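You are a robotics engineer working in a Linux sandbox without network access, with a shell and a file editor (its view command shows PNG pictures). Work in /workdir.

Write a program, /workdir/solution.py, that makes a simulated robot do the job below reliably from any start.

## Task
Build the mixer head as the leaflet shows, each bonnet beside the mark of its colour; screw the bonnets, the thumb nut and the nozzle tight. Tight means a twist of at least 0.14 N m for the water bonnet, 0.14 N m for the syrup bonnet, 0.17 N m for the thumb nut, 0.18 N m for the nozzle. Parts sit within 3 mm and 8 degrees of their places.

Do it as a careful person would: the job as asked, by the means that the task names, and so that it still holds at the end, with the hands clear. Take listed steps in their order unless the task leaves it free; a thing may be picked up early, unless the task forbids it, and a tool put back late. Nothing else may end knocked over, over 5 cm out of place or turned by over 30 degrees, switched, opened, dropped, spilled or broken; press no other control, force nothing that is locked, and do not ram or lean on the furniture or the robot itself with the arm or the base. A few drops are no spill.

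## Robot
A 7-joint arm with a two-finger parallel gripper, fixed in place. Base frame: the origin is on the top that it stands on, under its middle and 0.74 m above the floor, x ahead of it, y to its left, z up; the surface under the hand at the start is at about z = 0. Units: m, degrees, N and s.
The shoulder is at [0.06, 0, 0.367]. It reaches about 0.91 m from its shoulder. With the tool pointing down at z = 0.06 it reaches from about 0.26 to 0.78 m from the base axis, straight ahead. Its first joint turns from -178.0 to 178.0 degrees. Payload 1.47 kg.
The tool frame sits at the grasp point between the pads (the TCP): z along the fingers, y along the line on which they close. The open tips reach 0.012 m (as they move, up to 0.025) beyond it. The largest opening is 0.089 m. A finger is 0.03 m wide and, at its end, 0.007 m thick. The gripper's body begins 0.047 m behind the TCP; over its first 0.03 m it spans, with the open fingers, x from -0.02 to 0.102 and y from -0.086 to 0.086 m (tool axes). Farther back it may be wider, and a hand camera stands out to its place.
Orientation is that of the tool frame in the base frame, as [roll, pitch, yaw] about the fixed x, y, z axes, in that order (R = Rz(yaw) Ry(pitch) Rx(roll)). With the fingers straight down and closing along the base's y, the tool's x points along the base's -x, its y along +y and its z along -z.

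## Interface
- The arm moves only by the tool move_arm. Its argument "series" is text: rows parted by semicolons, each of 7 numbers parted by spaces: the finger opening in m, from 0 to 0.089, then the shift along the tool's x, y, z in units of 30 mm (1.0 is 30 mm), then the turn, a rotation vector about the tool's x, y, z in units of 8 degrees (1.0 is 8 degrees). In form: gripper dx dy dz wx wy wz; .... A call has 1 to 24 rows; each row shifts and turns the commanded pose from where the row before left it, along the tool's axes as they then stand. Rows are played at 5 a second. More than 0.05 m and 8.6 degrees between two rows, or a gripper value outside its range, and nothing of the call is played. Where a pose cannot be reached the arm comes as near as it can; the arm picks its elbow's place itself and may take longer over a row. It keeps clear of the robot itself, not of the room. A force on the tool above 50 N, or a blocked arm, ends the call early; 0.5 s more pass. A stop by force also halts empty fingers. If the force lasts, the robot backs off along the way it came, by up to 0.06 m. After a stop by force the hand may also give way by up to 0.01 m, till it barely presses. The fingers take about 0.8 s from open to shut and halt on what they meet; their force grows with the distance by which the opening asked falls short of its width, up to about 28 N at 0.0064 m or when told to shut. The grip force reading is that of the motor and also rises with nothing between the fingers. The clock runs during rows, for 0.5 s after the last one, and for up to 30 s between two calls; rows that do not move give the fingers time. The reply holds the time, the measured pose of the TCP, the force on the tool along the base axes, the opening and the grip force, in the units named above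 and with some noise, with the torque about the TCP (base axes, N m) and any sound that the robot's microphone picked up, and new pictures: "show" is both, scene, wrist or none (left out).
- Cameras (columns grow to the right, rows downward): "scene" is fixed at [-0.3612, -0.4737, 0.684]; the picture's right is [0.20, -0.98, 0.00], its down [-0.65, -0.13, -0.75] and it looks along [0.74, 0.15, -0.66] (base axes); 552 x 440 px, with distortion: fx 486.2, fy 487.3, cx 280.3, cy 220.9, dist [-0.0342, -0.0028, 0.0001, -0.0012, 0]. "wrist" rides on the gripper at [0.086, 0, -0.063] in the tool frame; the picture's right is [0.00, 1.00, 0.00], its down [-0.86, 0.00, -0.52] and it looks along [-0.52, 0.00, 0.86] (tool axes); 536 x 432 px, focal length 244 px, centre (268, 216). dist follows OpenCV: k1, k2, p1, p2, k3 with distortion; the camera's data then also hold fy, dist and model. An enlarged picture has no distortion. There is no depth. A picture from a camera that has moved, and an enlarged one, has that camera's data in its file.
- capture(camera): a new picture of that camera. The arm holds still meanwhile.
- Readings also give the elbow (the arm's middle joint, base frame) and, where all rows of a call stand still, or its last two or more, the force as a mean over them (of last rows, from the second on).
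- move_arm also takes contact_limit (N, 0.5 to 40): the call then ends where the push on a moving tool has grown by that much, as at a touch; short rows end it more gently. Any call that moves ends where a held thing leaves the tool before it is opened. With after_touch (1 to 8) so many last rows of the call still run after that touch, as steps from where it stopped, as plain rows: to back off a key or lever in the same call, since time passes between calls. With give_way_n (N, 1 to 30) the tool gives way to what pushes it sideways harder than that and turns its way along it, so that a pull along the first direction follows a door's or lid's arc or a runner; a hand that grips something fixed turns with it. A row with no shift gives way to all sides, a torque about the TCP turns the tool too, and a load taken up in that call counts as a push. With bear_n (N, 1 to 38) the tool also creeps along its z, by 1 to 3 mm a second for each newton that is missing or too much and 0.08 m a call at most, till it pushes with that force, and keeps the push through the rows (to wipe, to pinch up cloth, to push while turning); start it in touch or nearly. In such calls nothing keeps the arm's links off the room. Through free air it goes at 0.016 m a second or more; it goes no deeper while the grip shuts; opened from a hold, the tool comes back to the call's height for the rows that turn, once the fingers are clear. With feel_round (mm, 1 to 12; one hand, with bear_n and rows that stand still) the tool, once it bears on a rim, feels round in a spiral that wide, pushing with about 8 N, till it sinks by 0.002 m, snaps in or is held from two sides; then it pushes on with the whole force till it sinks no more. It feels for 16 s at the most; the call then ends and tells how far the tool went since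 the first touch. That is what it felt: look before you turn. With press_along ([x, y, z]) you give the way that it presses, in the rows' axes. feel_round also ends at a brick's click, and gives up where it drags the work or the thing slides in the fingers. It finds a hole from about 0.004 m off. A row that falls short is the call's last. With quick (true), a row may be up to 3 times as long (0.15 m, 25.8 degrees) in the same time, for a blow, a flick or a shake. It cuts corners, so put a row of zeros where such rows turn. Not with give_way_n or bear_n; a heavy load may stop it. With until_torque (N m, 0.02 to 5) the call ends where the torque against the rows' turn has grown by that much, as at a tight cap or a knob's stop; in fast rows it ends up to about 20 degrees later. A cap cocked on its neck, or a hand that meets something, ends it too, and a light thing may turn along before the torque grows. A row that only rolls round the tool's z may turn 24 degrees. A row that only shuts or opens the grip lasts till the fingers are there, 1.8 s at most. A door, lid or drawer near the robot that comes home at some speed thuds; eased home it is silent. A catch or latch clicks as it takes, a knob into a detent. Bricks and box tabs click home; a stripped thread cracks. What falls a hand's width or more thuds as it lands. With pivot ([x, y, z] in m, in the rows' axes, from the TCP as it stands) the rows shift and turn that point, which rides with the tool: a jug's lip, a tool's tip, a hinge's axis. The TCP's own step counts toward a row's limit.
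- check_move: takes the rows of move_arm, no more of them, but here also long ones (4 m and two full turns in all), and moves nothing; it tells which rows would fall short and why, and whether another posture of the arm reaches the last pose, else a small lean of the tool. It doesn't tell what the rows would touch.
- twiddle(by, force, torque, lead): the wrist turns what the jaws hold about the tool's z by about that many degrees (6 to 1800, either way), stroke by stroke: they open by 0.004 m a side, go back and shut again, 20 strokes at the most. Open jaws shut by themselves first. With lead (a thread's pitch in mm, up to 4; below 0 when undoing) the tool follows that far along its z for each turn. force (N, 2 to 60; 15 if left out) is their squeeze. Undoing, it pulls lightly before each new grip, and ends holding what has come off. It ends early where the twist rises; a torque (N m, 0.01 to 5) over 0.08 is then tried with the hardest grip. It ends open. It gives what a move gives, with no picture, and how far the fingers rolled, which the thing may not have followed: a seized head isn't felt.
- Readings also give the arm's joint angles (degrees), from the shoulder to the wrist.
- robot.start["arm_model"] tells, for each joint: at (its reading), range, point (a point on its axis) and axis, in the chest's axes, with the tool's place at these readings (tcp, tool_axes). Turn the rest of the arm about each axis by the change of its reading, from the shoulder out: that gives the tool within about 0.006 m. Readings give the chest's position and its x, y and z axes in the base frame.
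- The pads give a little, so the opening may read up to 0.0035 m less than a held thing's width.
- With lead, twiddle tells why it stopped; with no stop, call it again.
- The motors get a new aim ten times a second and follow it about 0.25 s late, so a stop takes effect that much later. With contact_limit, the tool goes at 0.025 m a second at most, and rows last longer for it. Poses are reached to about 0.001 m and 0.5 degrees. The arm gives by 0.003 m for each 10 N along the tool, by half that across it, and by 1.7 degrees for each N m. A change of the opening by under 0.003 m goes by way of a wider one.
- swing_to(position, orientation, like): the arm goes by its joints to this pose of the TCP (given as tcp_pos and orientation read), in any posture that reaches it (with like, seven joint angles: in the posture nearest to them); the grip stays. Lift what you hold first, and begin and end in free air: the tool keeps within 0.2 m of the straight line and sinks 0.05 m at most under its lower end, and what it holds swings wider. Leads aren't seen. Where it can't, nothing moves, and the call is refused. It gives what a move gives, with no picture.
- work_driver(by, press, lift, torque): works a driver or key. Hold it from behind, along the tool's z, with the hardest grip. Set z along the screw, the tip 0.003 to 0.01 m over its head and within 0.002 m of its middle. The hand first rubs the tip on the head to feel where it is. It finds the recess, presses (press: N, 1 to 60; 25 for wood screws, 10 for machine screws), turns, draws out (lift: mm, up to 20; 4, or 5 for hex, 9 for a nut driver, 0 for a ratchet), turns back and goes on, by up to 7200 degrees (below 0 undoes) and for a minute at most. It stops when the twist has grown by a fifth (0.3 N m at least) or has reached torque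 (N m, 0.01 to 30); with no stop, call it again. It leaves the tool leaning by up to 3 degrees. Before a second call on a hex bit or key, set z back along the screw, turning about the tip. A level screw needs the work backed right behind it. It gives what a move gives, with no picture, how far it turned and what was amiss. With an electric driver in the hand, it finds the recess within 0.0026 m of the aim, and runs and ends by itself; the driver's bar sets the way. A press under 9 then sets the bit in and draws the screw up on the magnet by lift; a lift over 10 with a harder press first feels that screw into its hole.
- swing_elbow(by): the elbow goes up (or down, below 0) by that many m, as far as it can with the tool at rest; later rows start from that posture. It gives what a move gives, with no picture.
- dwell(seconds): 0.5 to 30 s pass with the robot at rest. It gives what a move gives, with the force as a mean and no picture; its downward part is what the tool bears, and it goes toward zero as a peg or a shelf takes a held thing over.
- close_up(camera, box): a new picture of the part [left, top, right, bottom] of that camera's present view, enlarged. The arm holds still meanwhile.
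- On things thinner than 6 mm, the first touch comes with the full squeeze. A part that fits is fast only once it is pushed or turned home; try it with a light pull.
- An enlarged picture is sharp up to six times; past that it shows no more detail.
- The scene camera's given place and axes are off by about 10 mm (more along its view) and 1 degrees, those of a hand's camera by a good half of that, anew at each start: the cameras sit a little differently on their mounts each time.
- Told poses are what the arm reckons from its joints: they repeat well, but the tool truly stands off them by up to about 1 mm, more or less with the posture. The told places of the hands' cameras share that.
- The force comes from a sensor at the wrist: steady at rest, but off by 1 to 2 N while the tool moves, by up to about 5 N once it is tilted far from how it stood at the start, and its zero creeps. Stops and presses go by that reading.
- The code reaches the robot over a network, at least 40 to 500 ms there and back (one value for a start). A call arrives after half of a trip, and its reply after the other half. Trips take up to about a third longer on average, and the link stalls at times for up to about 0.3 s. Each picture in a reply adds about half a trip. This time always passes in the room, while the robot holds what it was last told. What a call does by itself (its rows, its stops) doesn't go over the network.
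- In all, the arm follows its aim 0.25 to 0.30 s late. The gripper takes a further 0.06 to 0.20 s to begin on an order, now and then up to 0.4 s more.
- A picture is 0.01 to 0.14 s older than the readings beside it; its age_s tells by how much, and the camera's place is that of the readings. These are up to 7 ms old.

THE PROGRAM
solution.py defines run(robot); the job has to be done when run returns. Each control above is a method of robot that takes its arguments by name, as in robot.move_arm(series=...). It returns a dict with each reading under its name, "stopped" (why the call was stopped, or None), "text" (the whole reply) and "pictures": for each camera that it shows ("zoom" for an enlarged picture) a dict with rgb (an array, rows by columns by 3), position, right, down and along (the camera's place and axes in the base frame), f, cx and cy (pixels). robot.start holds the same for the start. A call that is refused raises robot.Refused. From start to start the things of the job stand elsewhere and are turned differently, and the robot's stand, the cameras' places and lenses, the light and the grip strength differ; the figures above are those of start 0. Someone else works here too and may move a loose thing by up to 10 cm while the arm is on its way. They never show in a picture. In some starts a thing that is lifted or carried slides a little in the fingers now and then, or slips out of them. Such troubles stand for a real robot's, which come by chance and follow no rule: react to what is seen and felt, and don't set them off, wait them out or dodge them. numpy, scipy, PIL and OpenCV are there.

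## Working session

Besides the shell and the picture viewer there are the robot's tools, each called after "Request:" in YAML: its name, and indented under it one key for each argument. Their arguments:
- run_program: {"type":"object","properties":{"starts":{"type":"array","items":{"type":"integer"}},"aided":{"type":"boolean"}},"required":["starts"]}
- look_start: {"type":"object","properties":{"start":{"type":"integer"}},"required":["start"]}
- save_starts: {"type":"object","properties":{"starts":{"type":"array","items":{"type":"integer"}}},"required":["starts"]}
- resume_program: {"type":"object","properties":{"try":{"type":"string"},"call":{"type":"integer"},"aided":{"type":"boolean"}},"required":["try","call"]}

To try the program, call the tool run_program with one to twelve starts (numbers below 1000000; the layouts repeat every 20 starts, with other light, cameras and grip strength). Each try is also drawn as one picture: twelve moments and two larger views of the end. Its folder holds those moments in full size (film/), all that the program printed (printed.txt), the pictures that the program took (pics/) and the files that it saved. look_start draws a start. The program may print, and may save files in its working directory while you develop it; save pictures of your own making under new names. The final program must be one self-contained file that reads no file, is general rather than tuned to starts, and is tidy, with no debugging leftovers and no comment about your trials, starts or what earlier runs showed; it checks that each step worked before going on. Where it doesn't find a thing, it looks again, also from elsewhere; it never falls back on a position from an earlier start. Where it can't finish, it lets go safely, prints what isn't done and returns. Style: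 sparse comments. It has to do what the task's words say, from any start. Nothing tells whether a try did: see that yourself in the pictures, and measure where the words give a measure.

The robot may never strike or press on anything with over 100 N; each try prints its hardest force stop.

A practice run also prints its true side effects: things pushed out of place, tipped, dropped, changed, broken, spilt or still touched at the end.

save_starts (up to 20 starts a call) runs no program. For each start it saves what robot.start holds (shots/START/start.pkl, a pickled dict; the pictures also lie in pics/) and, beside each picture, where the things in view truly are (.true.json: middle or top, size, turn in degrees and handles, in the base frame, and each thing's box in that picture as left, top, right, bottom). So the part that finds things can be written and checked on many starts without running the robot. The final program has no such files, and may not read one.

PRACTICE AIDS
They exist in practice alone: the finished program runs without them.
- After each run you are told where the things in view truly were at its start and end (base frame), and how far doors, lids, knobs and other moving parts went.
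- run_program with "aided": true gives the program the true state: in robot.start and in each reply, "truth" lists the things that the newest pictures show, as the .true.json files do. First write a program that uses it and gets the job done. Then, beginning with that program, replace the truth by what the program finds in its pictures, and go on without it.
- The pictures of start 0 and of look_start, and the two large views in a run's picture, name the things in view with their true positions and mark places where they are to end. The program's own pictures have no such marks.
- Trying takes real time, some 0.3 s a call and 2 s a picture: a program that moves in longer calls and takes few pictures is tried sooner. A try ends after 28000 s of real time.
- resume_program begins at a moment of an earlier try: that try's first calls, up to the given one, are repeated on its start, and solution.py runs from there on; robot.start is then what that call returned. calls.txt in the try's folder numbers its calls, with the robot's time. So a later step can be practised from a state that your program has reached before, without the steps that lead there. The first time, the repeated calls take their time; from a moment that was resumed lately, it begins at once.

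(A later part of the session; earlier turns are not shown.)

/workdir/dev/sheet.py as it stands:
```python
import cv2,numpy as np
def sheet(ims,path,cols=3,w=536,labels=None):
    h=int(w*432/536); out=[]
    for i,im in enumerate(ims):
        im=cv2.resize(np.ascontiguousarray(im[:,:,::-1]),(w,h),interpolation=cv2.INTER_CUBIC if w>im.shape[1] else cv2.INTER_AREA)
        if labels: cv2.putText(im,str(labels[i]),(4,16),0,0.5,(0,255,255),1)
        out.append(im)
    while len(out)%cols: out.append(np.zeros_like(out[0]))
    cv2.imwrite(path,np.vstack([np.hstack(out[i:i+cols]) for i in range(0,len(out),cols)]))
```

Request:
run_program:
  starts: [117,118,119,107,101,103,105,106,109,110,112,113]
  aided: true

```text
start 117: the program did not end by itself; ended at 32 s after 28 calls; force stops 0; side effects: none; picture: runs/018_start117/film.png
truly, at the start (base frame, m): ceramic sleeve middle [0.748, 0.464, 0.017], turned 24.0 degrees; flow piston middle [0.578, 0.28, 0.007], turned 81.0 degrees; spring middle [0.43, 0.458, 0.01], turned -142.0 degrees; solenoid coil middle [0.066, 0.314, 0.027], turned 156.0 degrees; ceramic sleeve middle [0.526, 0.402, 0.017], turned 120.0 degrees; flow piston middle [0.588, 0.471, 0.022], turned 83.0 degrees; spring middle [0.618, 0.407, 0.01], turned -133.0 degrees; solenoid coil middle [0.25, 0.485, 0.015], turned 134.0 degrees; coil yoke middle [0.117, 0.354, 0.022], turned 156.0 degrees; nozzle seal middle [0.217, 0.302, 0.023], turned 156.0 degrees; diffuser middle [0.349, 0.142, 0.021], turned -12.0 degrees; water bonnet middle [0.7, 0.162, 0.041], turned 154.0 degrees; syrup bonnet middle [0.591, 0.232, 0.017], turned 93.0 degrees; thumb nut middle [0.355, 0.452, 0.008], turned -91.0 degrees; nozzle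 middle [0.495, 0.17, 0.035], turned -33.0 degrees; mixer head leaflet middle [0.425, -0.013, 0.133], turned 175.0 degrees
truly, at the end (base frame, m): ceramic sleeve middle [0.748, 0.464, 0.017], turned 24.0 degrees; flow piston middle [0.578, 0.28, 0.007], turned 81.0 degrees; spring middle [0.43, 0.458, 0.01], turned -142.0 degrees; solenoid coil middle [0.066, 0.314, 0.027], turned 156.0 degrees; ceramic sleeve middle [0.526, 0.402, 0.017], turned 120.0 degrees; flow piston middle [0.588, 0.471, 0.022], turned 83.0 degrees; spring middle [0.618, 0.407, 0.01], turned -133.0 degrees; solenoid coil middle [0.25, 0.485, 0.015], turned 134.0 degrees; coil yoke middle [0.117, 0.354, 0.022], turned 156.0 degrees; nozzle seal middle [0.217, 0.302, 0.023], turned 156.0 degrees; diffuser middle [0.349, 0.142, 0.021], turned -12.0 degrees; water bonnet middle [0.7, 0.162, 0.041], turned 154.0 degrees; syrup bonnet middle [0.591, 0.232, 0.017], turned 93.0 degrees; thumb nut middle [0.355, 0.452, 0.008], turned -91.0 degrees; nozzle middle [0.495, 0.17, 0.035], turned -33.0 degrees; regulator parts board middle [0.737, 0.263, 0.006], turned -175.0 degrees

start 118: the program ran to its end; ended at 1304 s after 555 calls; force stops 0; side effects: none; picture: runs/018_start118/film.png
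truly, at the start (base frame, m): ceramic sleeve middle [0.628, 0.33, 0.017], turned -88.0 degrees; flow piston middle [0.512, 0.345, 0.008], turned 4.0 degrees; spring middle [0.462, 0.148, 0.01], turned -119.0 degrees; solenoid coil middle [0.246, 0.421, 0.015], turned 94.0 degrees; ceramic sleeve middle [0.572, 0.36, 0.017], turned -64.0 degrees; flow piston middle [0.577, 0.396, 0.022], turned -83.0 degrees; spring middle [0.68, 0.125, 0.01], turned 116.0 degrees; solenoid coil middle [0.252, 0.195, 0.027], turned -177.0 degrees; coil yoke middle [0.219, 0.25, 0.022], turned -177.0 degrees; nozzle seal middle [0.332, 0.25, 0.023], turned -177.0 degrees; diffuser middle [0.544, 0.123, 0.021], turned -139.0 degrees; water bonnet middle [0.885, 0.205, 0.041], turned -106.0 degrees; syrup bonnet middle [0.731, 0.213, 0.041], turned 68.0 degrees; thumb nut middle [0.331, 0.415, 0.008], turned 113.0 degrees; nozzle middle [0.633, 0.21, 0.035], turned 170.0 degrees; mixer head leaflet middle [0.454, -0.063, 0.133], turned 174.0 degrees
truly, at the end (base frame, m): solenoid coil middle [0.476, 0.215, 0.055], turned 63.0 degrees; solenoid coil middle [0.525, 0.215, 0.055], turned 172.0 degrees; coil yoke middle [0.5, 0.215, 0.072], turned -180.0 degrees; nozzle seal middle [0.5, 0.279, 0.043], turned 152.0 degrees; diffuser middle [0.5, 0.279, 0.061], turned -118.0 degrees; water bonnet middle [0.566, 0.275, 0.069], turned -76.0 degrees; syrup bonnet middle [0.434, 0.275, 0.069], turned 80.0 degrees; thumb nut middle [0.5, 0.215, 0.082], turned 62.0 degrees; nozzle middle [0.5, 0.279, 0.08], turned 170.0 degrees; nozzle parts board middle [0.267, 0.191, 0.01], turned -177.0 degrees; mixer head leaflet middle [0.454, -0.063, 0.133], turned 174.0 degrees; regulator parts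 board middle [0.806, 0.276, 0.006], turned 175.0 degrees
The mixer head is built and tight.
real 1904 cpu 76 pics 146

start 119: the program ran to its end; ended at 1428 s after 611 calls; force stops 0; side effects: none; picture: runs/018_start119/film.png
truly, at the start (base frame, m): ceramic sleeve middle [0.674, -0.033, 0.017], turned 76.0 degrees; flow piston middle [0.592, 0.193, 0.022], turned 128.0 degrees; spring middle [0.665, 0.075, 0.007], turned 21.0 degrees; solenoid coil middle [0.237, 0.079, 0.027], turned -179.0 degrees; ceramic sleeve middle [0.665, 0.234, 0.017], turned 145.0 degrees; flow piston middle [0.585, -0.027, 0.022], turned 145.0 degrees; spring middle [0.498, 0.259, 0.01], turned 146.0 degrees; solenoid coil middle [0.435, 0.26, 0.015], turned -109.0 degrees; coil yoke middle [0.265, 0.137, 0.022], turned -179.0 degrees; nozzle seal middle [0.378, 0.133, 0.023], turned -179.0 degrees; diffuser middle [0.525, -0.02, 0.021], turned -80.0 degrees; water bonnet middle [0.811, 0.252, 0.029], turned 161.0 degrees; syrup bonnet middle [0.763, 0.086, 0.041], turned -177.0 degrees; thumb nut middle [0.262, 0.27, 0.008], turned 169.0 degrees; nozzle middle [0.381, 0.028, 0.047], turned -89.0 degrees; nozzle parts board middle [0.312, 0.076, 0.01], turned -179.0 degrees
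truly, at the end (base frame, m): solenoid coil middle [0.526, 0.065, 0.055], turned 170.0 degrees; solenoid coil middle [0.574, 0.065, 0.055], turned -150.0 degrees; coil yoke middle [0.55, 0.065, 0.072], turned -180.0 degrees; nozzle seal middle [0.55, 0.129, 0.043], turned 154.0 degrees; diffuser middle [0.55, 0.129, 0.061], turned -69.0 degrees; water bonnet middle [0.616, 0.125, 0.069], turned -84.0 degrees; syrup bonnet middle [0.484, 0.125, 0.069], turned -176.0 degrees; thumb nut middle [0.55, 0.065, 0.082], turned 79.0 degrees; nozzle middle [0.55, 0.129, 0.08], turned -80.0 degrees; nozzle parts board middle [0.312, 0.076, 0.01], turned -179.0 degrees; mixer head leaflet middle [0.527, -0.207, 0.133], turned 176.0 degrees; regulator parts board middle [0.82, 0.125, 0.006], turned 180.0 degrees
The mixer head is built and tight.
real 2029 cpu 92 pics 168

start 107: the program ran to its end; ended at 875 s after 459 calls; force stops 0; side effects: none; picture: runs/018_start107/film.png
truly, at the start (base frame, m): ceramic sleeve middle [0.101, -0.196, 0.017], turned 110.0 degrees; flow piston middle [0.527, -0.353, 0.022], turned 109.0 degrees; spring middle [0.445, -0.376, 0.01], turned -127.0 degrees; solenoid coil middle [0.868, -0.213, 0.027], turned -5.0 degrees; ceramic sleeve middle [0.444, -0.089, 0.017], turned -133.0 degrees; flow piston middle [0.306, -0.366, 0.022], turned 10.0 degrees; spring middle [0.184, -0.336, 0.01], turned -158.0 degrees; solenoid coil middle [0.537, -0.107, 0.015], turned 112.0 degrees; coil yoke middle [0.833, -0.267, 0.022], turned -5.0 degrees; nozzle seal middle [0.721, -0.251, 0.023], turned -5.0 degrees; diffuser middle [0.607, -0.343, 0.021], turned 103.0 degrees; water bonnet middle [0.162, -0.071, 0.017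], turned 56.0 degrees; syrup bonnet middle [0.29, -0.147, 0.041], turned -55.0 degrees; thumb nut middle [0.873, -0.148, 0.02], turned 85.0 degrees; nozzle middle [0.452, -0.293, 0.038], turned 114.0 degrees; regulator parts board middle [0.294, -0.195, 0.006], turned 1.0 degrees
truly, at the end (base frame, m): solenoid coil middle [0.574, -0.165, 0.055], turned 6.0 degrees; solenoid coil middle [0.526, -0.165, 0.055], turned 127.0 degrees; coil yoke middle [0.55, -0.165, 0.072], turned -179.0 degrees; nozzle seal middle [0.721, -0.251, 0.023], turned -5.0 degrees; diffuser middle [0.607, -0.343, 0.021], turned 103.0 degrees; water bonnet middle [0.484, -0.225, 0.069], turned 50.0 degrees; syrup bonnet middle [0.616, -0.225, 0.069], turned -35.0 degrees; thumb nut middle [0.873, -0.148, 0.02], turned 85.0 degrees; nozzle middle [0.452, -0.293, 0.038], turned 114.0 degrees; nozzle parts board middle [0.793, -0.202, 0.01], turned -5.0 degrees; mixer head leaflet middle [0.683, 0.088, 0.133], turned -15.0 degrees; regulator parts board middle [0.294, -0.195, 0.006], turned 1.0 degrees
At the yoke: there is no room to put the yoke down
At the yoke: there is no room to put the yoke down
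At the yoke: there is no room to put the yoke down
At the yoke: there is no room to put the yoke down
At the yoke: there is no room to put the yoke down
At the yoke: there is no room to put the yoke down
At the yoke: there is no room to put the yoke down
At the yoke: there is no room to put the yoke down
At the yoke: there is no room to put the yoke down
At the yoke: there is no room to put the yoke down
At the yoke: there is no room to put the yoke down
At the yoke: there is no room to put the yoke down
At the yoke: there is no room to put the yoke down
At the yoke: there is no room to put the yoke down
At the yoke: there is no room to put the yoke down
At the yoke: there is no room to put the yoke down
At the yoke: there is no room to put the yoke down
At the yoke: there is no room to put the yoke down
At the yoke: there is no room to put the yoke down
At the yoke: there is no room to put the yoke down
At the yoke: there is no room to put the yoke down
At the yoke: there is no room to put the yoke down
At the yoke: there is no room to put the yoke down
While clearing up: there is no room to put the yoke down
Not done: yoke, thumb nut, seal, diffuser, nozzle
real 1496 cpu 87 pics 134

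start 101: the program ran to its end; ended at 1373 s after 551 calls; force stops 0; side effects: none; picture: runs/018_start101/film.png
truly, at the start (base frame, m): ceramic sleeve middle [0.288, -0.238, 0.017], turned 168.0 degrees; flow piston middle [0.181, 0.102, 0.022], turned 11.0 degrees; spring middle [0.341, 0.308, 0.01], turned -101.0 degrees; solenoid coil middle [0.622, 0.098, 0.015], turned 142.0 degrees; ceramic sleeve middle [0.34, -0.18, 0.017], turned 104.0 degrees; flow piston middle [0.17, -0.155, 0.022], turned 158.0 degrees; spring middle [0.296, 0.196, 0.01], turned 159.0 degrees; solenoid coil middle [0.636, 0.455, 0.027], turned 47.0 degrees; coil yoke middle [0.698, 0.438, 0.022], turned 47.0 degrees; nozzle seal middle [0.615, 0.361, 0.023], turned 47.0 degrees; diffuser middle [0.7, 0.184, 0.021], turned 164.0 degrees; water bonnet middle [0.322, -0.088, 0.041], turned -30.0 degrees; syrup bonnet middle [0.344, 0.043, 0.029], turned 138.0 degrees; thumb nut middle [0.63, 0.544, 0.02], turned 137.0 degrees; nozzle middle [0.523, 0.101, 0.035], turned -174.0 degrees; regulator parts board middle [0.286, -0.032, 0.006], turned 45.0 degrees
truly, at the end (base frame, m): solenoid coil middle [0.418, 0.185, 0.055], turned 158.0 degrees; solenoid coil middle [0.452, 0.218, 0.055], turned 69.0 degrees; coil yoke middle [0.435, 0.202, 0.072], turned 45.0 degrees; nozzle seal middle [0.48, 0.156, 0.043], turned 56.0 degrees; diffuser middle [0.48, 0.157, 0.061], turned 159.0 degrees; water bonnet middle [0.431, 0.112, 0.069], turned 8.0 degrees; syrup bonnet middle [0.524, 0.206, 0.069], turned 148.0 degrees; thumb nut middle [0.435, 0.202, 0.082], turned -115.0 degrees; nozzle middle [0.48, 0.156, 0.08], turned -143.0 degrees; regulator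 parts board middle [0.286, -0.032, 0.006], turned 45.0 degrees; mixer head leaflet middle [0.231, 0.445, 0.133], turned 51.0 degrees; nozzle parts board middle [0.622, 0.448, 0.01], turned 47.0 degrees
The mixer head is built and tight.
real 2007 cpu 73 pics 144

start 103: the program ran to its end; ended at 1338 s after 537 calls; force stops 0; side effects: none; picture: runs/018_start103/film.png
truly, at the start (base frame, m): ceramic sleeve middle [0.422, -0.31, 0.017], turned 59.0 degrees; flow piston middle [0.323, -0.446, 0.022], turned 50.0 degrees; spring middle [0.085, -0.573, 0.01], turned -125.0 degrees; solenoid coil middle [0.424, -0.204, 0.015], turned -145.0 degrees; ceramic sleeve middle [0.213, -0.42, 0.017], turned -32.0 degrees; flow piston middle [0.369, -0.226, 0.022], turned 101.0 degrees; spring middle [0.085, -0.325, 0.01], turned -151.0 degrees; solenoid coil middle [0.12, -0.181, 0.015], turned -116.0 degrees; coil yoke middle [0.321, 0.054, 0.022], turned 90.0 degrees; nozzle seal middle [0.314, -0.059, 0.023], turned 90.0 degrees; diffuser middle [0.204, 0.008, 0.025], turned 90.0 degrees; water bonnet middle [0.195, -0.729, 0.029], turned 22.0 degrees; syrup bonnet middle [0.131, -0.57, 0.029], turned -97.0 degrees; thumb nut middle [0.414, 0.029, 0.008], turned -113.0 degrees; nozzle middle [0.344, -0.318, 0.038], turned -103.0 degrees; nozzle parts board middle [0.259, 0.008, 0.01], turned 90.0 degrees
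truly, at the end (base frame, m): ceramic sleeve middle [0.275, -0.234, 0.045], turned 46.0 degrees; flow piston middle [0.276, -0.367, 0.058], turned 42.0 degrees; spring middle [0.085, -0.573, 0.01], turned -125.0 degrees; solenoid coil middle [0.424, -0.204, 0.015], turned -145.0 degrees; ceramic sleeve middle [0.275, -0.366, 0.045], turned -27.0 degrees; flow piston middle [0.274, -0.234, 0.058], turned 72.0 degrees; spring middle [0.275, -0.367, 0.081], turned -126.0 degrees; solenoid coil middle [0.12, -0.181, 0.015], turned -116.0 degrees; coil yoke middle [0.116, -0.45, 0.002], turned -90.0 degrees; nozzle seal middle [0.426, -0.405, 0.003], turned 59.0 degrees; diffuser middle [0.426, -0.12, 0.021], turned 78.0 degrees; water bonnet middle [0.195, -0.729, 0.029], turned 22.0 degrees; syrup bonnet middle [0.131, -0.57, 0.029], turned -97.0 degrees; thumb nut middle [0.101, -0.331, 0.008], turned 158.0 degrees; nozzle middle [0.344, -0.318, 0.038], turned -103.0 degrees; mixer head leaflet middle [-0.081, -0.363, 0.133], turned 90.0 degrees
At the spring: no grip was found for the spring
At the spring: no grip was found for the spring
At the spring: no grip was found for the spring
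At the spring: the fingers did not close on the spring as they should
At the spring: no grip was found for the spring
At the spring: the fingers did not close on the spring as they should
At the spring: no grip was found for the spring
At the spring: the fingers did not close on the spring as they should
At the spring: the fingers did not close on the spring as they should
At the spring: the fingers did not close on the spring as they should
At the spring: the fingers did not close on the spring as they should
At the spring: no grip was found for the spring
At the spring: no grip was found for the spring
At the spring: no grip was found for the spring
At the spring: no grip was found for the spring
At the spring: the fingers did not close on the spring as they should
At the spring: the fingers did not close on the spring as they should
At the spring: no grip was found for the spring
At the spring: the fingers did not close on the spring as they should
Not done: spring, water bonnet, syrup bonnet, coil, coil, yoke, thumb nut, seal, diffuser, nozzle
real 1940 cpu 338 pics 172

start 105: the program ran to its end; ended at 1751 s after 715 calls; force stops 0; side effects: none; picture: runs/018_start105/film.png
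truly, at the start (base frame, m): ceramic sleeve middle [0.409, -0.551, 0.017], turned 111.0 degrees; flow piston middle [0.42, -0.498, 0.022], turned -114.0 degrees; spring middle [0.201, -0.42, 0.01], turned 174.0 degrees; solenoid coil middle [0.464, -0.123, 0.015], turned 161.0 degrees; ceramic sleeve middle [0.214, -0.483, 0.009], turned -89.0 degrees; flow piston middle [0.291, -0.544, 0.007], turned -159.0 degrees; spring middle [0.199, -0.731, 0.01], turned 170.0 degrees; solenoid coil middle [0.292, -0.121, 0.027], turned 64.0 degrees; coil yoke middle [0.357, -0.119, 0.022], turned 64.0 degrees; nozzle seal middle [0.301, -0.218, 0.023], turned 64.0 degrees; diffuser middle [0.462, -0.261, 0.021], turned 134.0 degrees; water bonnet middle [0.186, -0.619, 0.029], turned -175.0 degrees; syrup bonnet middle [0.254, -0.593, 0.041], turned -41.0 degrees; thumb nut middle [0.26, -0.039, 0.02], turned 154.0 degrees; nozzle middle [0.477, -0.393, 0.035], turned 140.0 degrees; nozzle parts board middle [0.281, -0.132, 0.01], turned 64.0 degrees
truly, at the end (base frame, m): solenoid coil middle [0.264, -0.377, 0.055], turned 125.0 degrees; solenoid coil middle [0.264, -0.425, 0.055], turned 38.0 degrees; coil yoke middle [0.264, -0.4, 0.072], turned 90.0 degrees; nozzle seal middle [0.327, -0.4, 0.043], turned 50.0 degrees; diffuser middle [0.327, -0.401, 0.061], turned 110.0 degrees; water bonnet middle [0.323, -0.466, 0.069], turned -150.0 degrees; syrup bonnet middle [0.323, -0.334, 0.069], turned -9.0 degrees; thumb nut middle [0.263, -0.4, 0.082], turned 75.0 degrees; nozzle middle [0.327, -0.4, 0.08], turned 118.0 degrees; mixer head leaflet middle [-0.016, -0.487, 0.133], turned 101.0 degrees; nozzle parts board middle [0.281, -0.132, 0.01], turned 64.0 degrees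; regulator parts board middle [0.335, -0.688, 0.006], turned 90.0 degrees
At the piston: the hand met something on its way to the piston
At the piston: the hand met something on its way to the piston
At the piston: the arm was stopped: stopped in row 2: the held thing left the tool; the commanded pose is now the measured one
The mixer head is built and tight.
real 2545 cpu 129 pics 183

start 106: the program ran to its end; ended at 1206 s after 565 calls; force stops 0; side effects: none; picture: runs/018_start106/film.png
truly, at the start (base frame, m): ceramic sleeve middle [0.362, 0.133, 0.017], turned 138.0 degrees; flow piston middle [0.244, 0.189, 0.022], turned 27.0 degrees; spring middle [0.62, 0.181, 0.01], turned -135.0 degrees; solenoid coil middle [0.884, 0.075, 0.027], turned 8.0 degrees; ceramic sleeve middle [0.448, 0.241, 0.017], turned -62.0 degrees; flow piston middle [0.204, -0.118, 0.022], turned 100.0 degrees; spring middle [0.565, -0.075, 0.01], turned -126.0 degrees; solenoid coil middle [0.482, -0.087, 0.015], turned -55.0 degrees; coil yoke middle [0.862, 0.014, 0.022], turned 8.0 degrees; nozzle seal middle [0.749, 0.005, 0.023], turned 8.0 degrees; diffuser middle [0.513, 0.173, 0.021], turned -7.0 degrees; water bonnet middle [0.362, -0.065, 0.029], turned 167.0 degrees; syrup bonnet middle [0.353, 0.085, 0.023], turned -136.0 degrees; thumb nut middle [0.547, -0.045, 0.012], turned -26.0 degrees; nozzle middle [0.734, 0.109, 0.047], turned 98.0 degrees; mixer head leaflet middle [0.413, 0.372, 0.133], turned 1.0 degrees
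truly, at the end (base frame, m): solenoid coil middle [0.524, 0.085, 0.055], turned -11.0 degrees; solenoid coil middle [0.476, 0.085, 0.055], turned -23.0 degrees; coil yoke middle [0.501, 0.085, 0.072], turned 1.0 degrees; nozzle seal middle [0.5, 0.021, 0.043], turned 83.0 degrees; diffuser middle [0.5, 0.021, 0.061], turned -28.0 degrees; water bonnet middle [0.434, 0.025, 0.069], turned -179.0 degrees; syrup bonnet middle [0.566, 0.025, 0.069], turned 167.0 degrees; thumb nut middle [0.5, 0.085, 0.082], turned 166.0 degrees; nozzle middle [0.5, 0.021, 0.08], turned 91.0 degrees; mixer head leaflet middle [0.413, 0.372, 0.133], turned 1.0 degrees; regulator parts board middle [0.23, 0.025, 0.006], turned 0.0 degrees; nozzle parts board middle [0.809, 0.069, 0.01], turned 8.0 degrees
The mixer head is built and tight.
real 1841 cpu 81 pics 146

start 109: the program ran to its end; ended at 1256 s after 557 calls; force stops 0; side effects: none; picture: runs/018_start109/film.png
truly, at the start (base frame, m): ceramic sleeve middle [0.037, -0.316, 0.017], turned -43.0 degrees; flow piston middle [0.149, -0.033, 0.022], turned 39.0 degrees; spring middle [0.536, -0.33, 0.01], turned -57.0 degrees; solenoid coil middle [0.834, -0.122, 0.027], turned 11.0 degrees; ceramic sleeve middle [0.46, -0.051, 0.017], turned -93.0 degrees; flow piston middle [0.417, -0.082, 0.022], turned -155.0 degrees; spring middle [0.286, -0.37, 0.01], turned 16.0 degrees; solenoid coil middle [0.504, -0.119, 0.015], turned 86.0 degrees; coil yoke middle [0.815, -0.183, 0.022], turned 11.0 degrees; nozzle seal middle [0.702, -0.197, 0.023], turned 11.0 degrees; diffuser middle [0.591, -0.268, 0.021], turned -127.0 degrees; water bonnet middle [0.318, -0.323, 0.017], turned 103.0 degrees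; syrup bonnet middle [0.311, -0.16, 0.017], turned 25.0 degrees; thumb nut middle [0.822, -0.058, 0.02], turned 101.0 degrees; nozzle middle [0.712, -0.38, 0.035], turned 51.0 degrees; mixer head leaflet middle [0.479, 0.141, 0.133], turned -7.0 degrees
truly, at the end (base frame, m): solenoid coil middle [0.475, -0.165, 0.055], turned 2.0 degrees; solenoid coil middle [0.427, -0.165, 0.055], turned -35.0 degrees; coil yoke middle [0.45, -0.165, 0.072], turned 0.0 degrees; nozzle seal middle [0.45, -0.229, 0.043], turned 17.0 degrees; diffuser middle [0.45, -0.229, 0.061], turned -133.0 degrees; water bonnet middle [0.384, -0.225, 0.069], turned -64.0 degrees; syrup bonnet middle [0.516, -0.225, 0.069], turned 132.0 degrees; thumb nut middle [0.45, -0.165, 0.082], turned 157.0 degrees; nozzle middle [0.45, -0.229, 0.08], turned -84.0 degrees; regulator parts board middle [0.18, -0.225, 0.006], turned 0.0 degrees; mixer head leaflet middle [0.479, 0.141, 0.133], turned -7.0 degrees; nozzle parts board middle [0.759, -0.131, 0.01], turned 11.0 degrees
The mixer head is built and tight.
real 1919 cpu 74 pics 144

start 110: the program ran to its end; ended at 1411 s after 627 calls; force stops 0; side effects: none; picture: runs/018_start110/film.png
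truly, at the start (base frame, m): ceramic sleeve middle [0.438, -0.443, 0.009], turned -44.0 degrees; flow piston middle [0.419, -0.547, 0.022], turned -109.0 degrees; spring middle [0.253, -0.618, 0.01], turned -26.0 degrees; solenoid coil middle [0.371, -0.255, 0.015], turned 71.0 degrees; ceramic sleeve middle [0.479, -0.463, 0.017], turned -162.0 degrees; flow piston middle [0.22, -0.557, 0.022], turned -147.0 degrees; spring middle [0.253, -0.536, 0.01], turned 51.0 degrees; solenoid coil middle [0.064, -0.266, 0.027], turned 132.0 degrees; coil yoke middle [0.087, -0.206, 0.022], turned 132.0 degrees; nozzle seal middle [0.157, -0.295, 0.023], turned 132.0 degrees; diffuser middle [0.256, -0.261, 0.021], turned -25.0 degrees; water bonnet middle [0.58, -0.666, 0.041], turned -120.0 degrees; syrup bonnet middle [0.361, -0.654, 0.029], turned -51.0 degrees; thumb nut middle [-0.024, -0.265, 0.02], turned -138.0 degrees; nozzle middle [0.079, -0.365, 0.047], turned -138.0 degrees
truly, at the end (base frame, m): solenoid coil middle [0.31, -0.501, 0.055], turned 48.0 degrees; solenoid coil middle [0.277, -0.468, 0.055], turned 162.0 degrees; coil yoke middle [0.293, -0.484, 0.072], turned -44.0 degrees; nozzle seal middle [0.338, -0.438, 0.043], turned 158.0 degrees; diffuser middle [0.339, -0.44, 0.061], turned -34.0 degrees; water bonnet middle [0.383, -0.489, 0.069], turned -117.0 degrees; syrup bonnet middle [0.289, -0.395, 0.069], turned -45.0 degrees; thumb nut middle [0.294, -0.484, 0.082], turned -117.0 degrees; nozzle middle [0.339, -0.439, 0.08], turned -127.0 degrees; regulator parts board middle [0.56, -0.623, 0.006], turned 148.0 degrees; mixer head leaflet middle [0.03, -0.65, 0.133], turned 138.0 degrees; nozzle parts board middle [0.071, -0.281, 0.01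], turned 132.0 degrees
At the sleeve: the sleeve would not go in
At the sleeve: the sleeve would not go in
The mixer head is built and tight.
real 2054 cpu 79 pics 163

start 112: the program ran to its end; ended at 1407 s after 585 calls; force stops 0; side effects: none; picture: runs/018_start112/film.png
truly, at the start (base frame, m): ceramic sleeve middle [0.691, -0.165, 0.017], turned 38.0 degrees; flow piston middle [0.431, -0.302, 0.022], turned 105.0 degrees; spring middle [0.619, -0.123, 0.01], turned 158.0 degrees; solenoid coil middle [0.245, 0.079, 0.027], turned 150.0 degrees; ceramic sleeve middle [0.65, -0.153, 0.017], turned -72.0 degrees; flow piston middle [0.706, -0.223, 0.022], turned -100.0 degrees; spring middle [0.799, -0.252, 0.01], turned -166.0 degrees; solenoid coil middle [0.514, -0.012, 0.015], turned -55.0 degrees; coil yoke middle [0.299, 0.113, 0.022], turned 150.0 degrees; nozzle seal middle [0.394, 0.051, 0.023], turned 150.0 degrees; diffuser middle [0.28, -0.011, 0.025], turned 150.0 degrees; water bonnet middle [0.574, -0.436, 0.029], turned -129.0 degrees; syrup bonnet middle [0.532, -0.407, 0.016], turned 137.0 degrees; thumb nut middle [0.212, 0.022, 0.02], turned -120.0 degrees; nozzle middle [0.378, -0.238, 0.035], turned 20.0 degrees; nozzle parts board middle [0.307, 0.037, 0.01], turned 150.0 degrees
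truly, at the end (base frame, m): solenoid coil middle [0.419, -0.185, 0.055], turned 94.0 degrees; solenoid coil middle [0.453, -0.218, 0.055], turned -91.0 degrees; coil yoke middle [0.435, -0.202, 0.072], turned 136.0 degrees; nozzle seal middle [0.48, -0.156, 0.043], turned 109.0 degrees; diffuser middle [0.481, -0.156, 0.061], turned 140.0 degrees; water bonnet middle [0.524, -0.206, 0.069], turned -117.0 degrees; syrup bonnet middle [0.431, -0.112, 0.069], turned 107.0 degrees; thumb nut middle [0.435, -0.201, 0.082], turned 164.0 degrees; nozzle middle [0.48, -0.156, 0.08], turned 0.0 degrees; mixer head leaflet middle [0.242, -0.382, 0.133], turned 142.0 degrees; regulator parts board middle [0.668, -0.35, 0.006], turned 135.0 degrees; nozzle parts board middle [0.307, 0.037, 0.01], turned 150.0 degrees
At the spring: the fingers did not close on the spring as they should
The mixer head is built and tight.
real 2082 cpu 83 pics 156

start 113: the program ran to its end; ended at 1260 s after 569 calls; force stops 0; side effects: none; picture: runs/018_start113/film.png
truly, at the start (base frame, m): ceramic sleeve middle [0.813, -0.205, 0.017], turned -144.0 degrees; flow piston middle [0.775, -0.393, 0.022], turned -29.0 degrees; spring middle [0.41, -0.207, 0.01], turned -108.0 degrees; solenoid coil middle [0.404, 0.18, 0.015], turned 47.0 degrees; ceramic sleeve middle [0.492, -0.368, 0.017], turned 145.0 degrees; flow piston middle [0.604, -0.133, 0.022], turned -175.0 degrees; spring middle [0.674, -0.085, 0.01], turned 148.0 degrees; solenoid coil middle [0.328, 0.263, 0.015], turned -145.0 degrees; coil yoke middle [0.303, 0.172, 0.022], turned 135.0 degrees; nozzle seal middle [0.378, 0.087, 0.023], turned 135.0 degrees; diffuser middle [0.253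, 0.057, 0.025], turned 135.0 degrees; water bonnet middle [0.612, -0.295, 0.041], turned -162.0 degrees; syrup bonnet middle [0.481, -0.288, 0.029], turned 46.0 degrees; thumb nut middle [0.196, 0.106, 0.02], turned -135.0 degrees; nozzle middle [0.526, 0.045, 0.035], turned 18.0 degrees; nozzle parts board middle [0.291, 0.096, 0.01], turned 135.0 degrees
truly, at the end (base frame, m): solenoid coil middle [0.452, -0.148, 0.055], turned 10.0 degrees; solenoid coil middle [0.418, -0.113, 0.055], turned 154.0 degrees; coil yoke middle [0.435, -0.13, 0.072], turned -45.0 degrees; nozzle seal middle [0.48, -0.085, 0.043], turned 102.0 degrees; diffuser middle [0.48, -0.086, 0.061], turned 109.0 degrees; water bonnet middle [0.524, -0.135, 0.069], turned -148.0 degrees; syrup bonnet middle [0.431, -0.042, 0.069], turned 92.0 degrees; thumb nut middle [0.435, -0.131, 0.082], turned 141.0 degrees; nozzle middle [0.48, -0.085, 0.08], turned -13.0 degrees; nozzle parts board middle [0.291, 0.096, 0.01], turned 135.0 degrees; regulator parts board middle [0.682, -0.283, 0.006], turned 132.0 degrees; mixer head leaflet middle [0.246, -0.381, 0.133], turned 140.0 degrees
At the sleeve: the sleeve is not where it was
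The mixer head is built and tight.
real 1891 cpu 76 pics 154
```

```bash
cd /workdir; ls runs/018_start117; cat runs/018_start117/printed.txt | tail -20; tail -8 runs/018_start117/calls.txt | cut -c1-300; tail -5 runs/018_start117/trace.txt | cut -c1-250; echo ----; grep -n "===== yoke" -A 22 runs/018_start107/trace.txt | cut -c1-220
```

```text
calls.txt
film
film.png
pics
printed.txt
solution.py
21 24.5 s swing_to
22 24.6 s close_up
23 27.0 s swing_to
24 27.2 s close_up
25 29.3 s swing_to
26 29.4 s close_up
27 31.8 s swing_to
28 32.0 s close_up
----
178:[378 p106 758s] ===== yoke
179-[385 p108 768s] inspect yoke 0.64 [ 1.1  -0.17 -0.12] tilt 0.19 z 19.88
180-[386 p109 768s] plan yoke 7.18 30.00 None 0
181-[391 p110 783s] hover yoke 0.68 [ 0.05 -0.59  0.  ]
182-[395 p110 790s] shut 7.90 [-0.81  0.04 -0.19] [ 1.5  0.4 -1.1]
183-[398 p110 794s] shut 7.90 [-0.81  0.24  0.71] [ 1.8  0.5 -1.1]
184-[401 p110 798s] shut 6.80 [-0.61  0.04  1.71] [ 1.2  0.  -1. ]
185-[404 p110 802s] shut -0.40 [-0.71  0.14  3.21] [ 0.7  0.8 -0.3]
186-[406 p111 805s] hold yoke 0.30 0.64 SLID [ 0.4  -0.38  1.17] 0.31 open 23.60
187-[408 p111 808s] via 2 1
188-[411 p112 814s] hold yoke 0.25 0.42 SLID [-0.78  0.35 10.14] 15.98 open 23.60
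189-[411 p112 814s] TROUBLE yoke there is no room to put the yoke down Trouble('the
190-[413 p113 817s] hold yoke 0.56 0.64  [-0.    0.   -0.05] 0.00 open 23.60
191-[413 p113 817s] TROUBLE yoke there is no room to put the yoke down Trouble('the
192-[415 p114 819s] hold yoke 0.67 0.65  [ 0.    0.   -0.02] 0.00 open 23.60
193-[415 p114 819s] TROUBLE yoke there is no room to put the yoke down Trouble('the
194-[417 p115 822s] hold yoke 0.57 0.64  [0. 0. 0.] 0.00 open 23.60
195-[417 p115 822s] TROUBLE yoke there is no room to put the yoke down Trouble('the
196-[419 p116 824s] hold yoke 0.56 0.64  [-0.  0. -0.] 0.00 open 23.60
197-[419 p116 824s] TROUBLE yoke there is no room to put the yoke down Trouble('the
198-[421 p117 827s] hold yoke 0.52 0.63 SLID [ 0.2   0.95 -0.06] 0.03 open 23.60
199-[421 p117 827s] TROUBLE yoke there is no room to put the yoke down Trouble('the
200-[423 p118 830s] hold yoke 0.47 0.63 SLID [-0.2   0.65  0.07] 0.02 open 23.60
tail: cannot open 'runs/018_start117/trace.txt' for reading: No such file or directory
```

```bash
cd /workdir; grep -n "===== spring" runs/018_start103/trace.txt; awk '/===== spring/{n++} n>=2' runs/018_start103/trace.txt | cut -c1-200 | head -60; grep -n "found spring\|inspect spring" runs/018_start103/trace.txt | head -8 | cut -c1-200
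```

```text
74:[149 p54 299s] ===== spring
85:[174 p62 350s] ===== spring
[174 p62 350s] ===== spring
[178 p64 360s] inspect spring 0.39 [ 1.87 -2.63 -1.87] tilt 111.57 z 19.81
[179 p65 360s] plan spring inf None None None
[183 p67 387s] inspect yoke 0.74 [-0.26  0.3   1.13] tilt 0.57 z 21.13
[184 p68 387s] plan yoke 6.27 0.00 park 0 0
[189 p69 404s] hover yoke 0.74 [ 0.28  0.4  -0.  ]
[193 p69 413s] shut -0.40 [-0.52 -0.27  0.54] [ 0.6 -0.8  0.1]
[195 p70 417s] hold yoke 0.65 0.61  [ 0.38  0.24 -0.  ] 0.00 open 23.60
[200 p71 426s] hold yoke 0.69 0.68  [ 0.    0.04 -0.12] 0.00 open 23.60
[203 p71 435s]    stop: stopped in row 4: the force on the tool changed by as much as was asked; the commanded pose now lies on the row's line, as far along as the tool got
[203 p71 435s] parked yoke 1.98
[210 p73 451s] inspect spring 0.29 [-1.12 -3.37 -1.13] tilt 132.64 z 21.79
[211 p74 451s] plan spring inf None None None
[215 p76 478s] inspect seal 1.00 [ 1.36 -0.03  0.66] tilt 0.20 z 20.66
[216 p77 478s] plan seal 8.33 15.00 park 0 0
[221 p78 490s] hover seal 0.80 [-0.23 -0.41 -0.  ]
[225 p78 499s] shut -0.80 [-0.51 -0.11  0.76] [ 0.1 -0.5  0.8]
[227 p79 503s] hold seal 0.67 0.66  [ 0.32  0.53 -0.  ] 0.00 open 53.20
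[232 p80 512s] hold seal 0.72 0.71  [-0.    0.01  0.  ] 0.00 open 53.20
[235 p80 519s] parked seal 2.06
[242 p82 532s] inspect spring 0.33 [-0.38 -1.88 -2.25] tilt 142.19 z 20.66
[243 p83 532s] plan spring inf None None None
[247 p85 553s] inspect thumb nut 0.92 [ 0.13 -0.79  0.2 ] tilt 0.06 z 0.20
[248 p86 553s] plan thumb nut 4.01 0.00 park 0 0
[253 p87 564s] hover thumb nut 0.84 [-0.29 -0.18  0.  ]
[257 p87 573s] shut -1.30 [-0.11  0.12 -0.17] [ 0.4 -0.3  0. ]
[259 p88 576s] hold thumb nut 0.76 0.75  [0.72 0.49 0.  ] 0.00 open 23.20
[264 p89 586s] hold thumb nut 0.79 0.78  [-0.    0.02  0.03] 0.00 open 23.20
[267 p89 593s]    stop: stopped in row 4: the force on the tool changed by as much as was asked; the commanded pose now lies on the row's line, as far along as the tool got
[267 p89 593s] parked thumb nut 1.10
[274 p91 608s] inspect spring 0.38 [ 0.38  1.88 -1.12] tilt 170.04 z 21.49
[275 p92 608s] plan spring inf None None None
[279 p94 628s] inspect diffuser 0.80 [-0.13  0.27  0.55] tilt 0.08 z 4.55
[280 p95 628s] plan diffuser 6.03 30.00 park 0 0
[283 p96 637s] hover diffuser 0.90 [-0.17 -0.77 -0.  ]
[286 p96 644s]    stop: stopped in row 4: the force on the tool changed by as much as was asked; the commanded pose now lies on the row's line, as far along as the tool got
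[287 p96 646s] shut 0.10 [0.36 0.36 1.52] [ 1.3 -1.3  1.2]
[289 p97 649s] hold diffuser 0.47 0.48  [ 0.08  0.5  -0.  ] 0.00 open 14.10
[293 p98 656s] hold diffuser 0.59 0.59  [ 0.    0.07 -0.02] 0.00 open 14.10
[296 p98 664s] parked diffuser 1.78
[303 p100 678s] inspect spring 0.40 [-0.38 -0.75  0.37] tilt 162.94 z 21.57
[304 p101 678s] plan spring inf None None None
[304 p101 678s] TROUBLE spring no grip was found for the spring Trouble('no 
[309 p103 696s] inspect spring 0.42 [-0.38 -0.38 -5.25] tilt 177.73 z 16.75
[309 p103 696s] hunt ['spring']
[311 p104 700s] views 1 of 1
[313 p105 703s] views 1 of 1
[313 p105 703s] found spring 0.42 [324.44  53.55  26.76] 90.00
[317 p107 710s] inspect spring 0.21 [-8.25 -1.5  -5.62] tilt 110.72 z 24.67
[317 p107 710s] found spring 0.40 [324.45  24.55  26.76] 90.00
[321 p109 719s] inspect spring 0.35 [  4.     0.38 -15.5 ] tilt 70.47 z 7.92
[326 p111 728s] inspect spring 0.35 [ 0.38 -0.38  0.75] tilt 70.47 z 8.67
[327 p112 728s] plan spring inf None None None
[327 p112 728s] TROUBLE spring no grip was found for the spring Trouble('no 
[332 p114 748s] inspect spring 0.35 [-0.75  0.    0.38] tilt 70.93 z 9.12
[333 p115 748s] plan spring inf None None None
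[333 p115 748s] TROUBLE spring no grip was found for the spring Trouble('no 
[338 p117 774s] inspect spring 0.30 [ 0.   -0.38  1.5 ] tilt 83.29 z 12.72
[339 p118 774s] plan spring 12.46 90.00 park 90 1
[344 p119 789s] hover spring 0.30 [-2.25  1.    0.  ]
21:[28 p14 43s] found spring 0.38 [ 358.46 -225.45   10.  ] 0.00
22:[28 p14 43s] found spring 0.37 [310.45  26.55  26.76] 90.00
24:[37 p18 64s] inspect spring 0.13 [ 2.   -6.   -3.24] tilt 90.00 z 6.76
25:[41 p20 76s] inspect spring 0.33 [-1.87  2.5  -8.75] tilt 99.00 z 19.58
26:[41 p20 76s] found spring 0.37 [  85.47 -324.46   10.  ] 0.00
27:[46 p22 90s] inspect spring 0.50 [0. 0. 0.] tilt 0.00 z 0.00
75:[153 p56 308s] inspect spring 0.55 [-1.  0.  0.] tilt 0.00 z 0.00
86:[178 p64 360s] inspect spring 0.39 [ 1.87 -2.63 -1.87] tilt 111.57 z 19.81
```

```bash
cd /workdir; cat /sys/fs/cgroup/memory.events 2>/dev/null; cat /sys/fs/cgroup/memory.peak /sys/fs/cgroup/memory.max 2>/dev/null; dmesg 2>/dev/null | tail -5; free -m; cat dev/rec.py; cat dev/build.py; cat dev/load.py; wc -c runs/018_start117/printed.txt; ls runs/018_start117/pics | wc -l
```

```text
               total        used        free      shared  buff/cache   available
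Mem:            3984         338        3652          13         224        3645
Swap:              0           0           0
import pickle as _pk, time as _tm, traceback as _tb
_LOG=[]; _TXT=[]
def trace(*a,**k):
    if a[0] is None: return
    with np.printoptions(precision=2,suppress=True,linewidth=250):
        _TXT.append('[%d p%d %.0fs] '%(_Rec.calls,_Rec.pics,_Rec.t)+' '.join(('%.2f'%x if isinstance(x,float) else str(x)) for x in a))
    if k: _LOG.append(('data',a[0],k,_Rec.pics))
class _Rec:
    calls=0; pics=0; t=0.0
    def __init__(s,r): s._r=r; s.start=r.start; s.Refused=r.Refused; _LOG.append(('start',{k:v for k,v in r.start.items() if k!='pictures'}))
    def __getattr__(s,n):
        def f(**k):
            t=_tm.time(); _Rec.calls+=1
            try: r=getattr(s._r,n)(**k)
            except s.Refused as e: _LOG.append(('refused',n,k,str(e))); trace('REFUSED',n,e); raise
            if r.get('pictures'): _Rec.pics+=1
            _Rec.t=r.get('time_s',_Rec.t); s.truth=r.get('truth',getattr(s,'truth',None))
            _LOG.append(('call',n,k,{a:b for a,b in r.items() if a!='pictures'},{c:{a:b for a,b in p.items() if a!='rgb'} for c,p in (r.get('pictures') or {}).items()},_Rec.pics,_tm.time()-t))
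            if r.get('stopped'): trace('   stop:',r['stopped'][:150])
            return r
        return f
_run=run
def run(robot):
    t=_tm.time(); c=_tm.process_time()
    try: _run(_Rec(robot))
    except Exception: trace(_tb.format_exc()); print(_tb.format_exc()[-600:])
    finally:
        print('real %.0f cpu %.0f pics %d'%(_tm.time()-t,_tm.process_time()-c,_Rec.pics))
        _pk.dump(_LOG,open('log.pkl','wb')); open('trace.txt','w').write('\n'.join(_TXT)+'\n')
import sys,glob,os
os.chdir('/workdir')
# usage: build.py [final] [extra files...]
args=sys.argv[1:]; final='final' in args
s=''.join(open(f).read() for f in sorted(glob.glob('src/*.py')))
if final:
    s=''.join(l for l in s.splitlines(True) if not l.strip().startswith('trace('))
else:
    for f in args: s+='\n'+open(f).read()
    s+='\n'+open('dev/rec.py').read()
open('solution.py','w').write(s)
open('dev/sol.py','w').write(''.join(open(f).read() for f in sorted(glob.glob('src/*.py')))+'\ndef trace(*a,**k):\n    if VERBOSE: print(*a)\nVERBOSE=False\n')
import pickle,cv2,numpy as np,glob,json
from sol import *
from sheet import sheet
np.set_printoptions(precision=2,suppress=True,linewidth=220)
class Run:
    def __init__(s,name):
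        s.dir=f'/workdir/runs/{name}'; s.log=pickle.load(open(s.dir+'/log.pkl','rb')); s.start=s.log[0][1]
        s.data=[l for l in s.log if l[0]=='data']; s.meta={}; op=s.start['opening']; s.state={}
        st=s.start; s.files=[f for f in sorted(glob.glob(s.dir+'/pics/*.png'),key=lambda f:int(f.split('/')[-1].split('_')[0])) if not f.split('/')[-1].startswith('000_')]
        for l in s.log:
            if l[0]=='call':
                if 'opening' in l[3]: st=l[3]
                if l[4]: s.meta[l[5]]=list(l[4].items())[0]; s.state[l[5]]=st
        c=[d for d in s.data if d[1]=='calibrated']
        if c: s.mount,s.body,s.ncal=c[-1][2]['mount'],c[-1][2]['body'],c[-1][3]
        else: s.mount=np.eye(4)
        j=json.load(open(s.dir+'/pics/000_wrist.json')); p0={k:np.array(v) if isinstance(v,list) else v for k,v in j.items()}
        T=frame(Rotation.from_euler('xyz',s.start['orientation'],degrees=True).as_matrix(),s.start['tcp_pos']); s.seat0=inverse(T)@camera_pose(p0)
    def picture(s,i):
        cam,p=s.meta[i]; p=dict(p); p['rgb']=cv2.imread(s.files[i-1])[:,:,::-1].copy(); return p
    def view(s,i):
        p=s.picture(i); tool=camera_pose(p)@inverse(s.seat0); v=View(p,s.mount,finger_solids(tool,s.state[i]['opening'])); v.tool=tool; return v
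def dots(v,pts,scale=1,col=(0,255,0),im=None):
    if im is None: im=cv2.resize(v.rgb,None,fx=scale,fy=scale,interpolation=cv2.INTER_CUBIC)
    for u in v.project(pts):
        q=((u+.5)*scale-.5).round().astype(int); cv2.circle(im,(int(q[0]),int(q[1])),1,col,-1)
    return im
0 runs/018_start117/printed.txt
32
```

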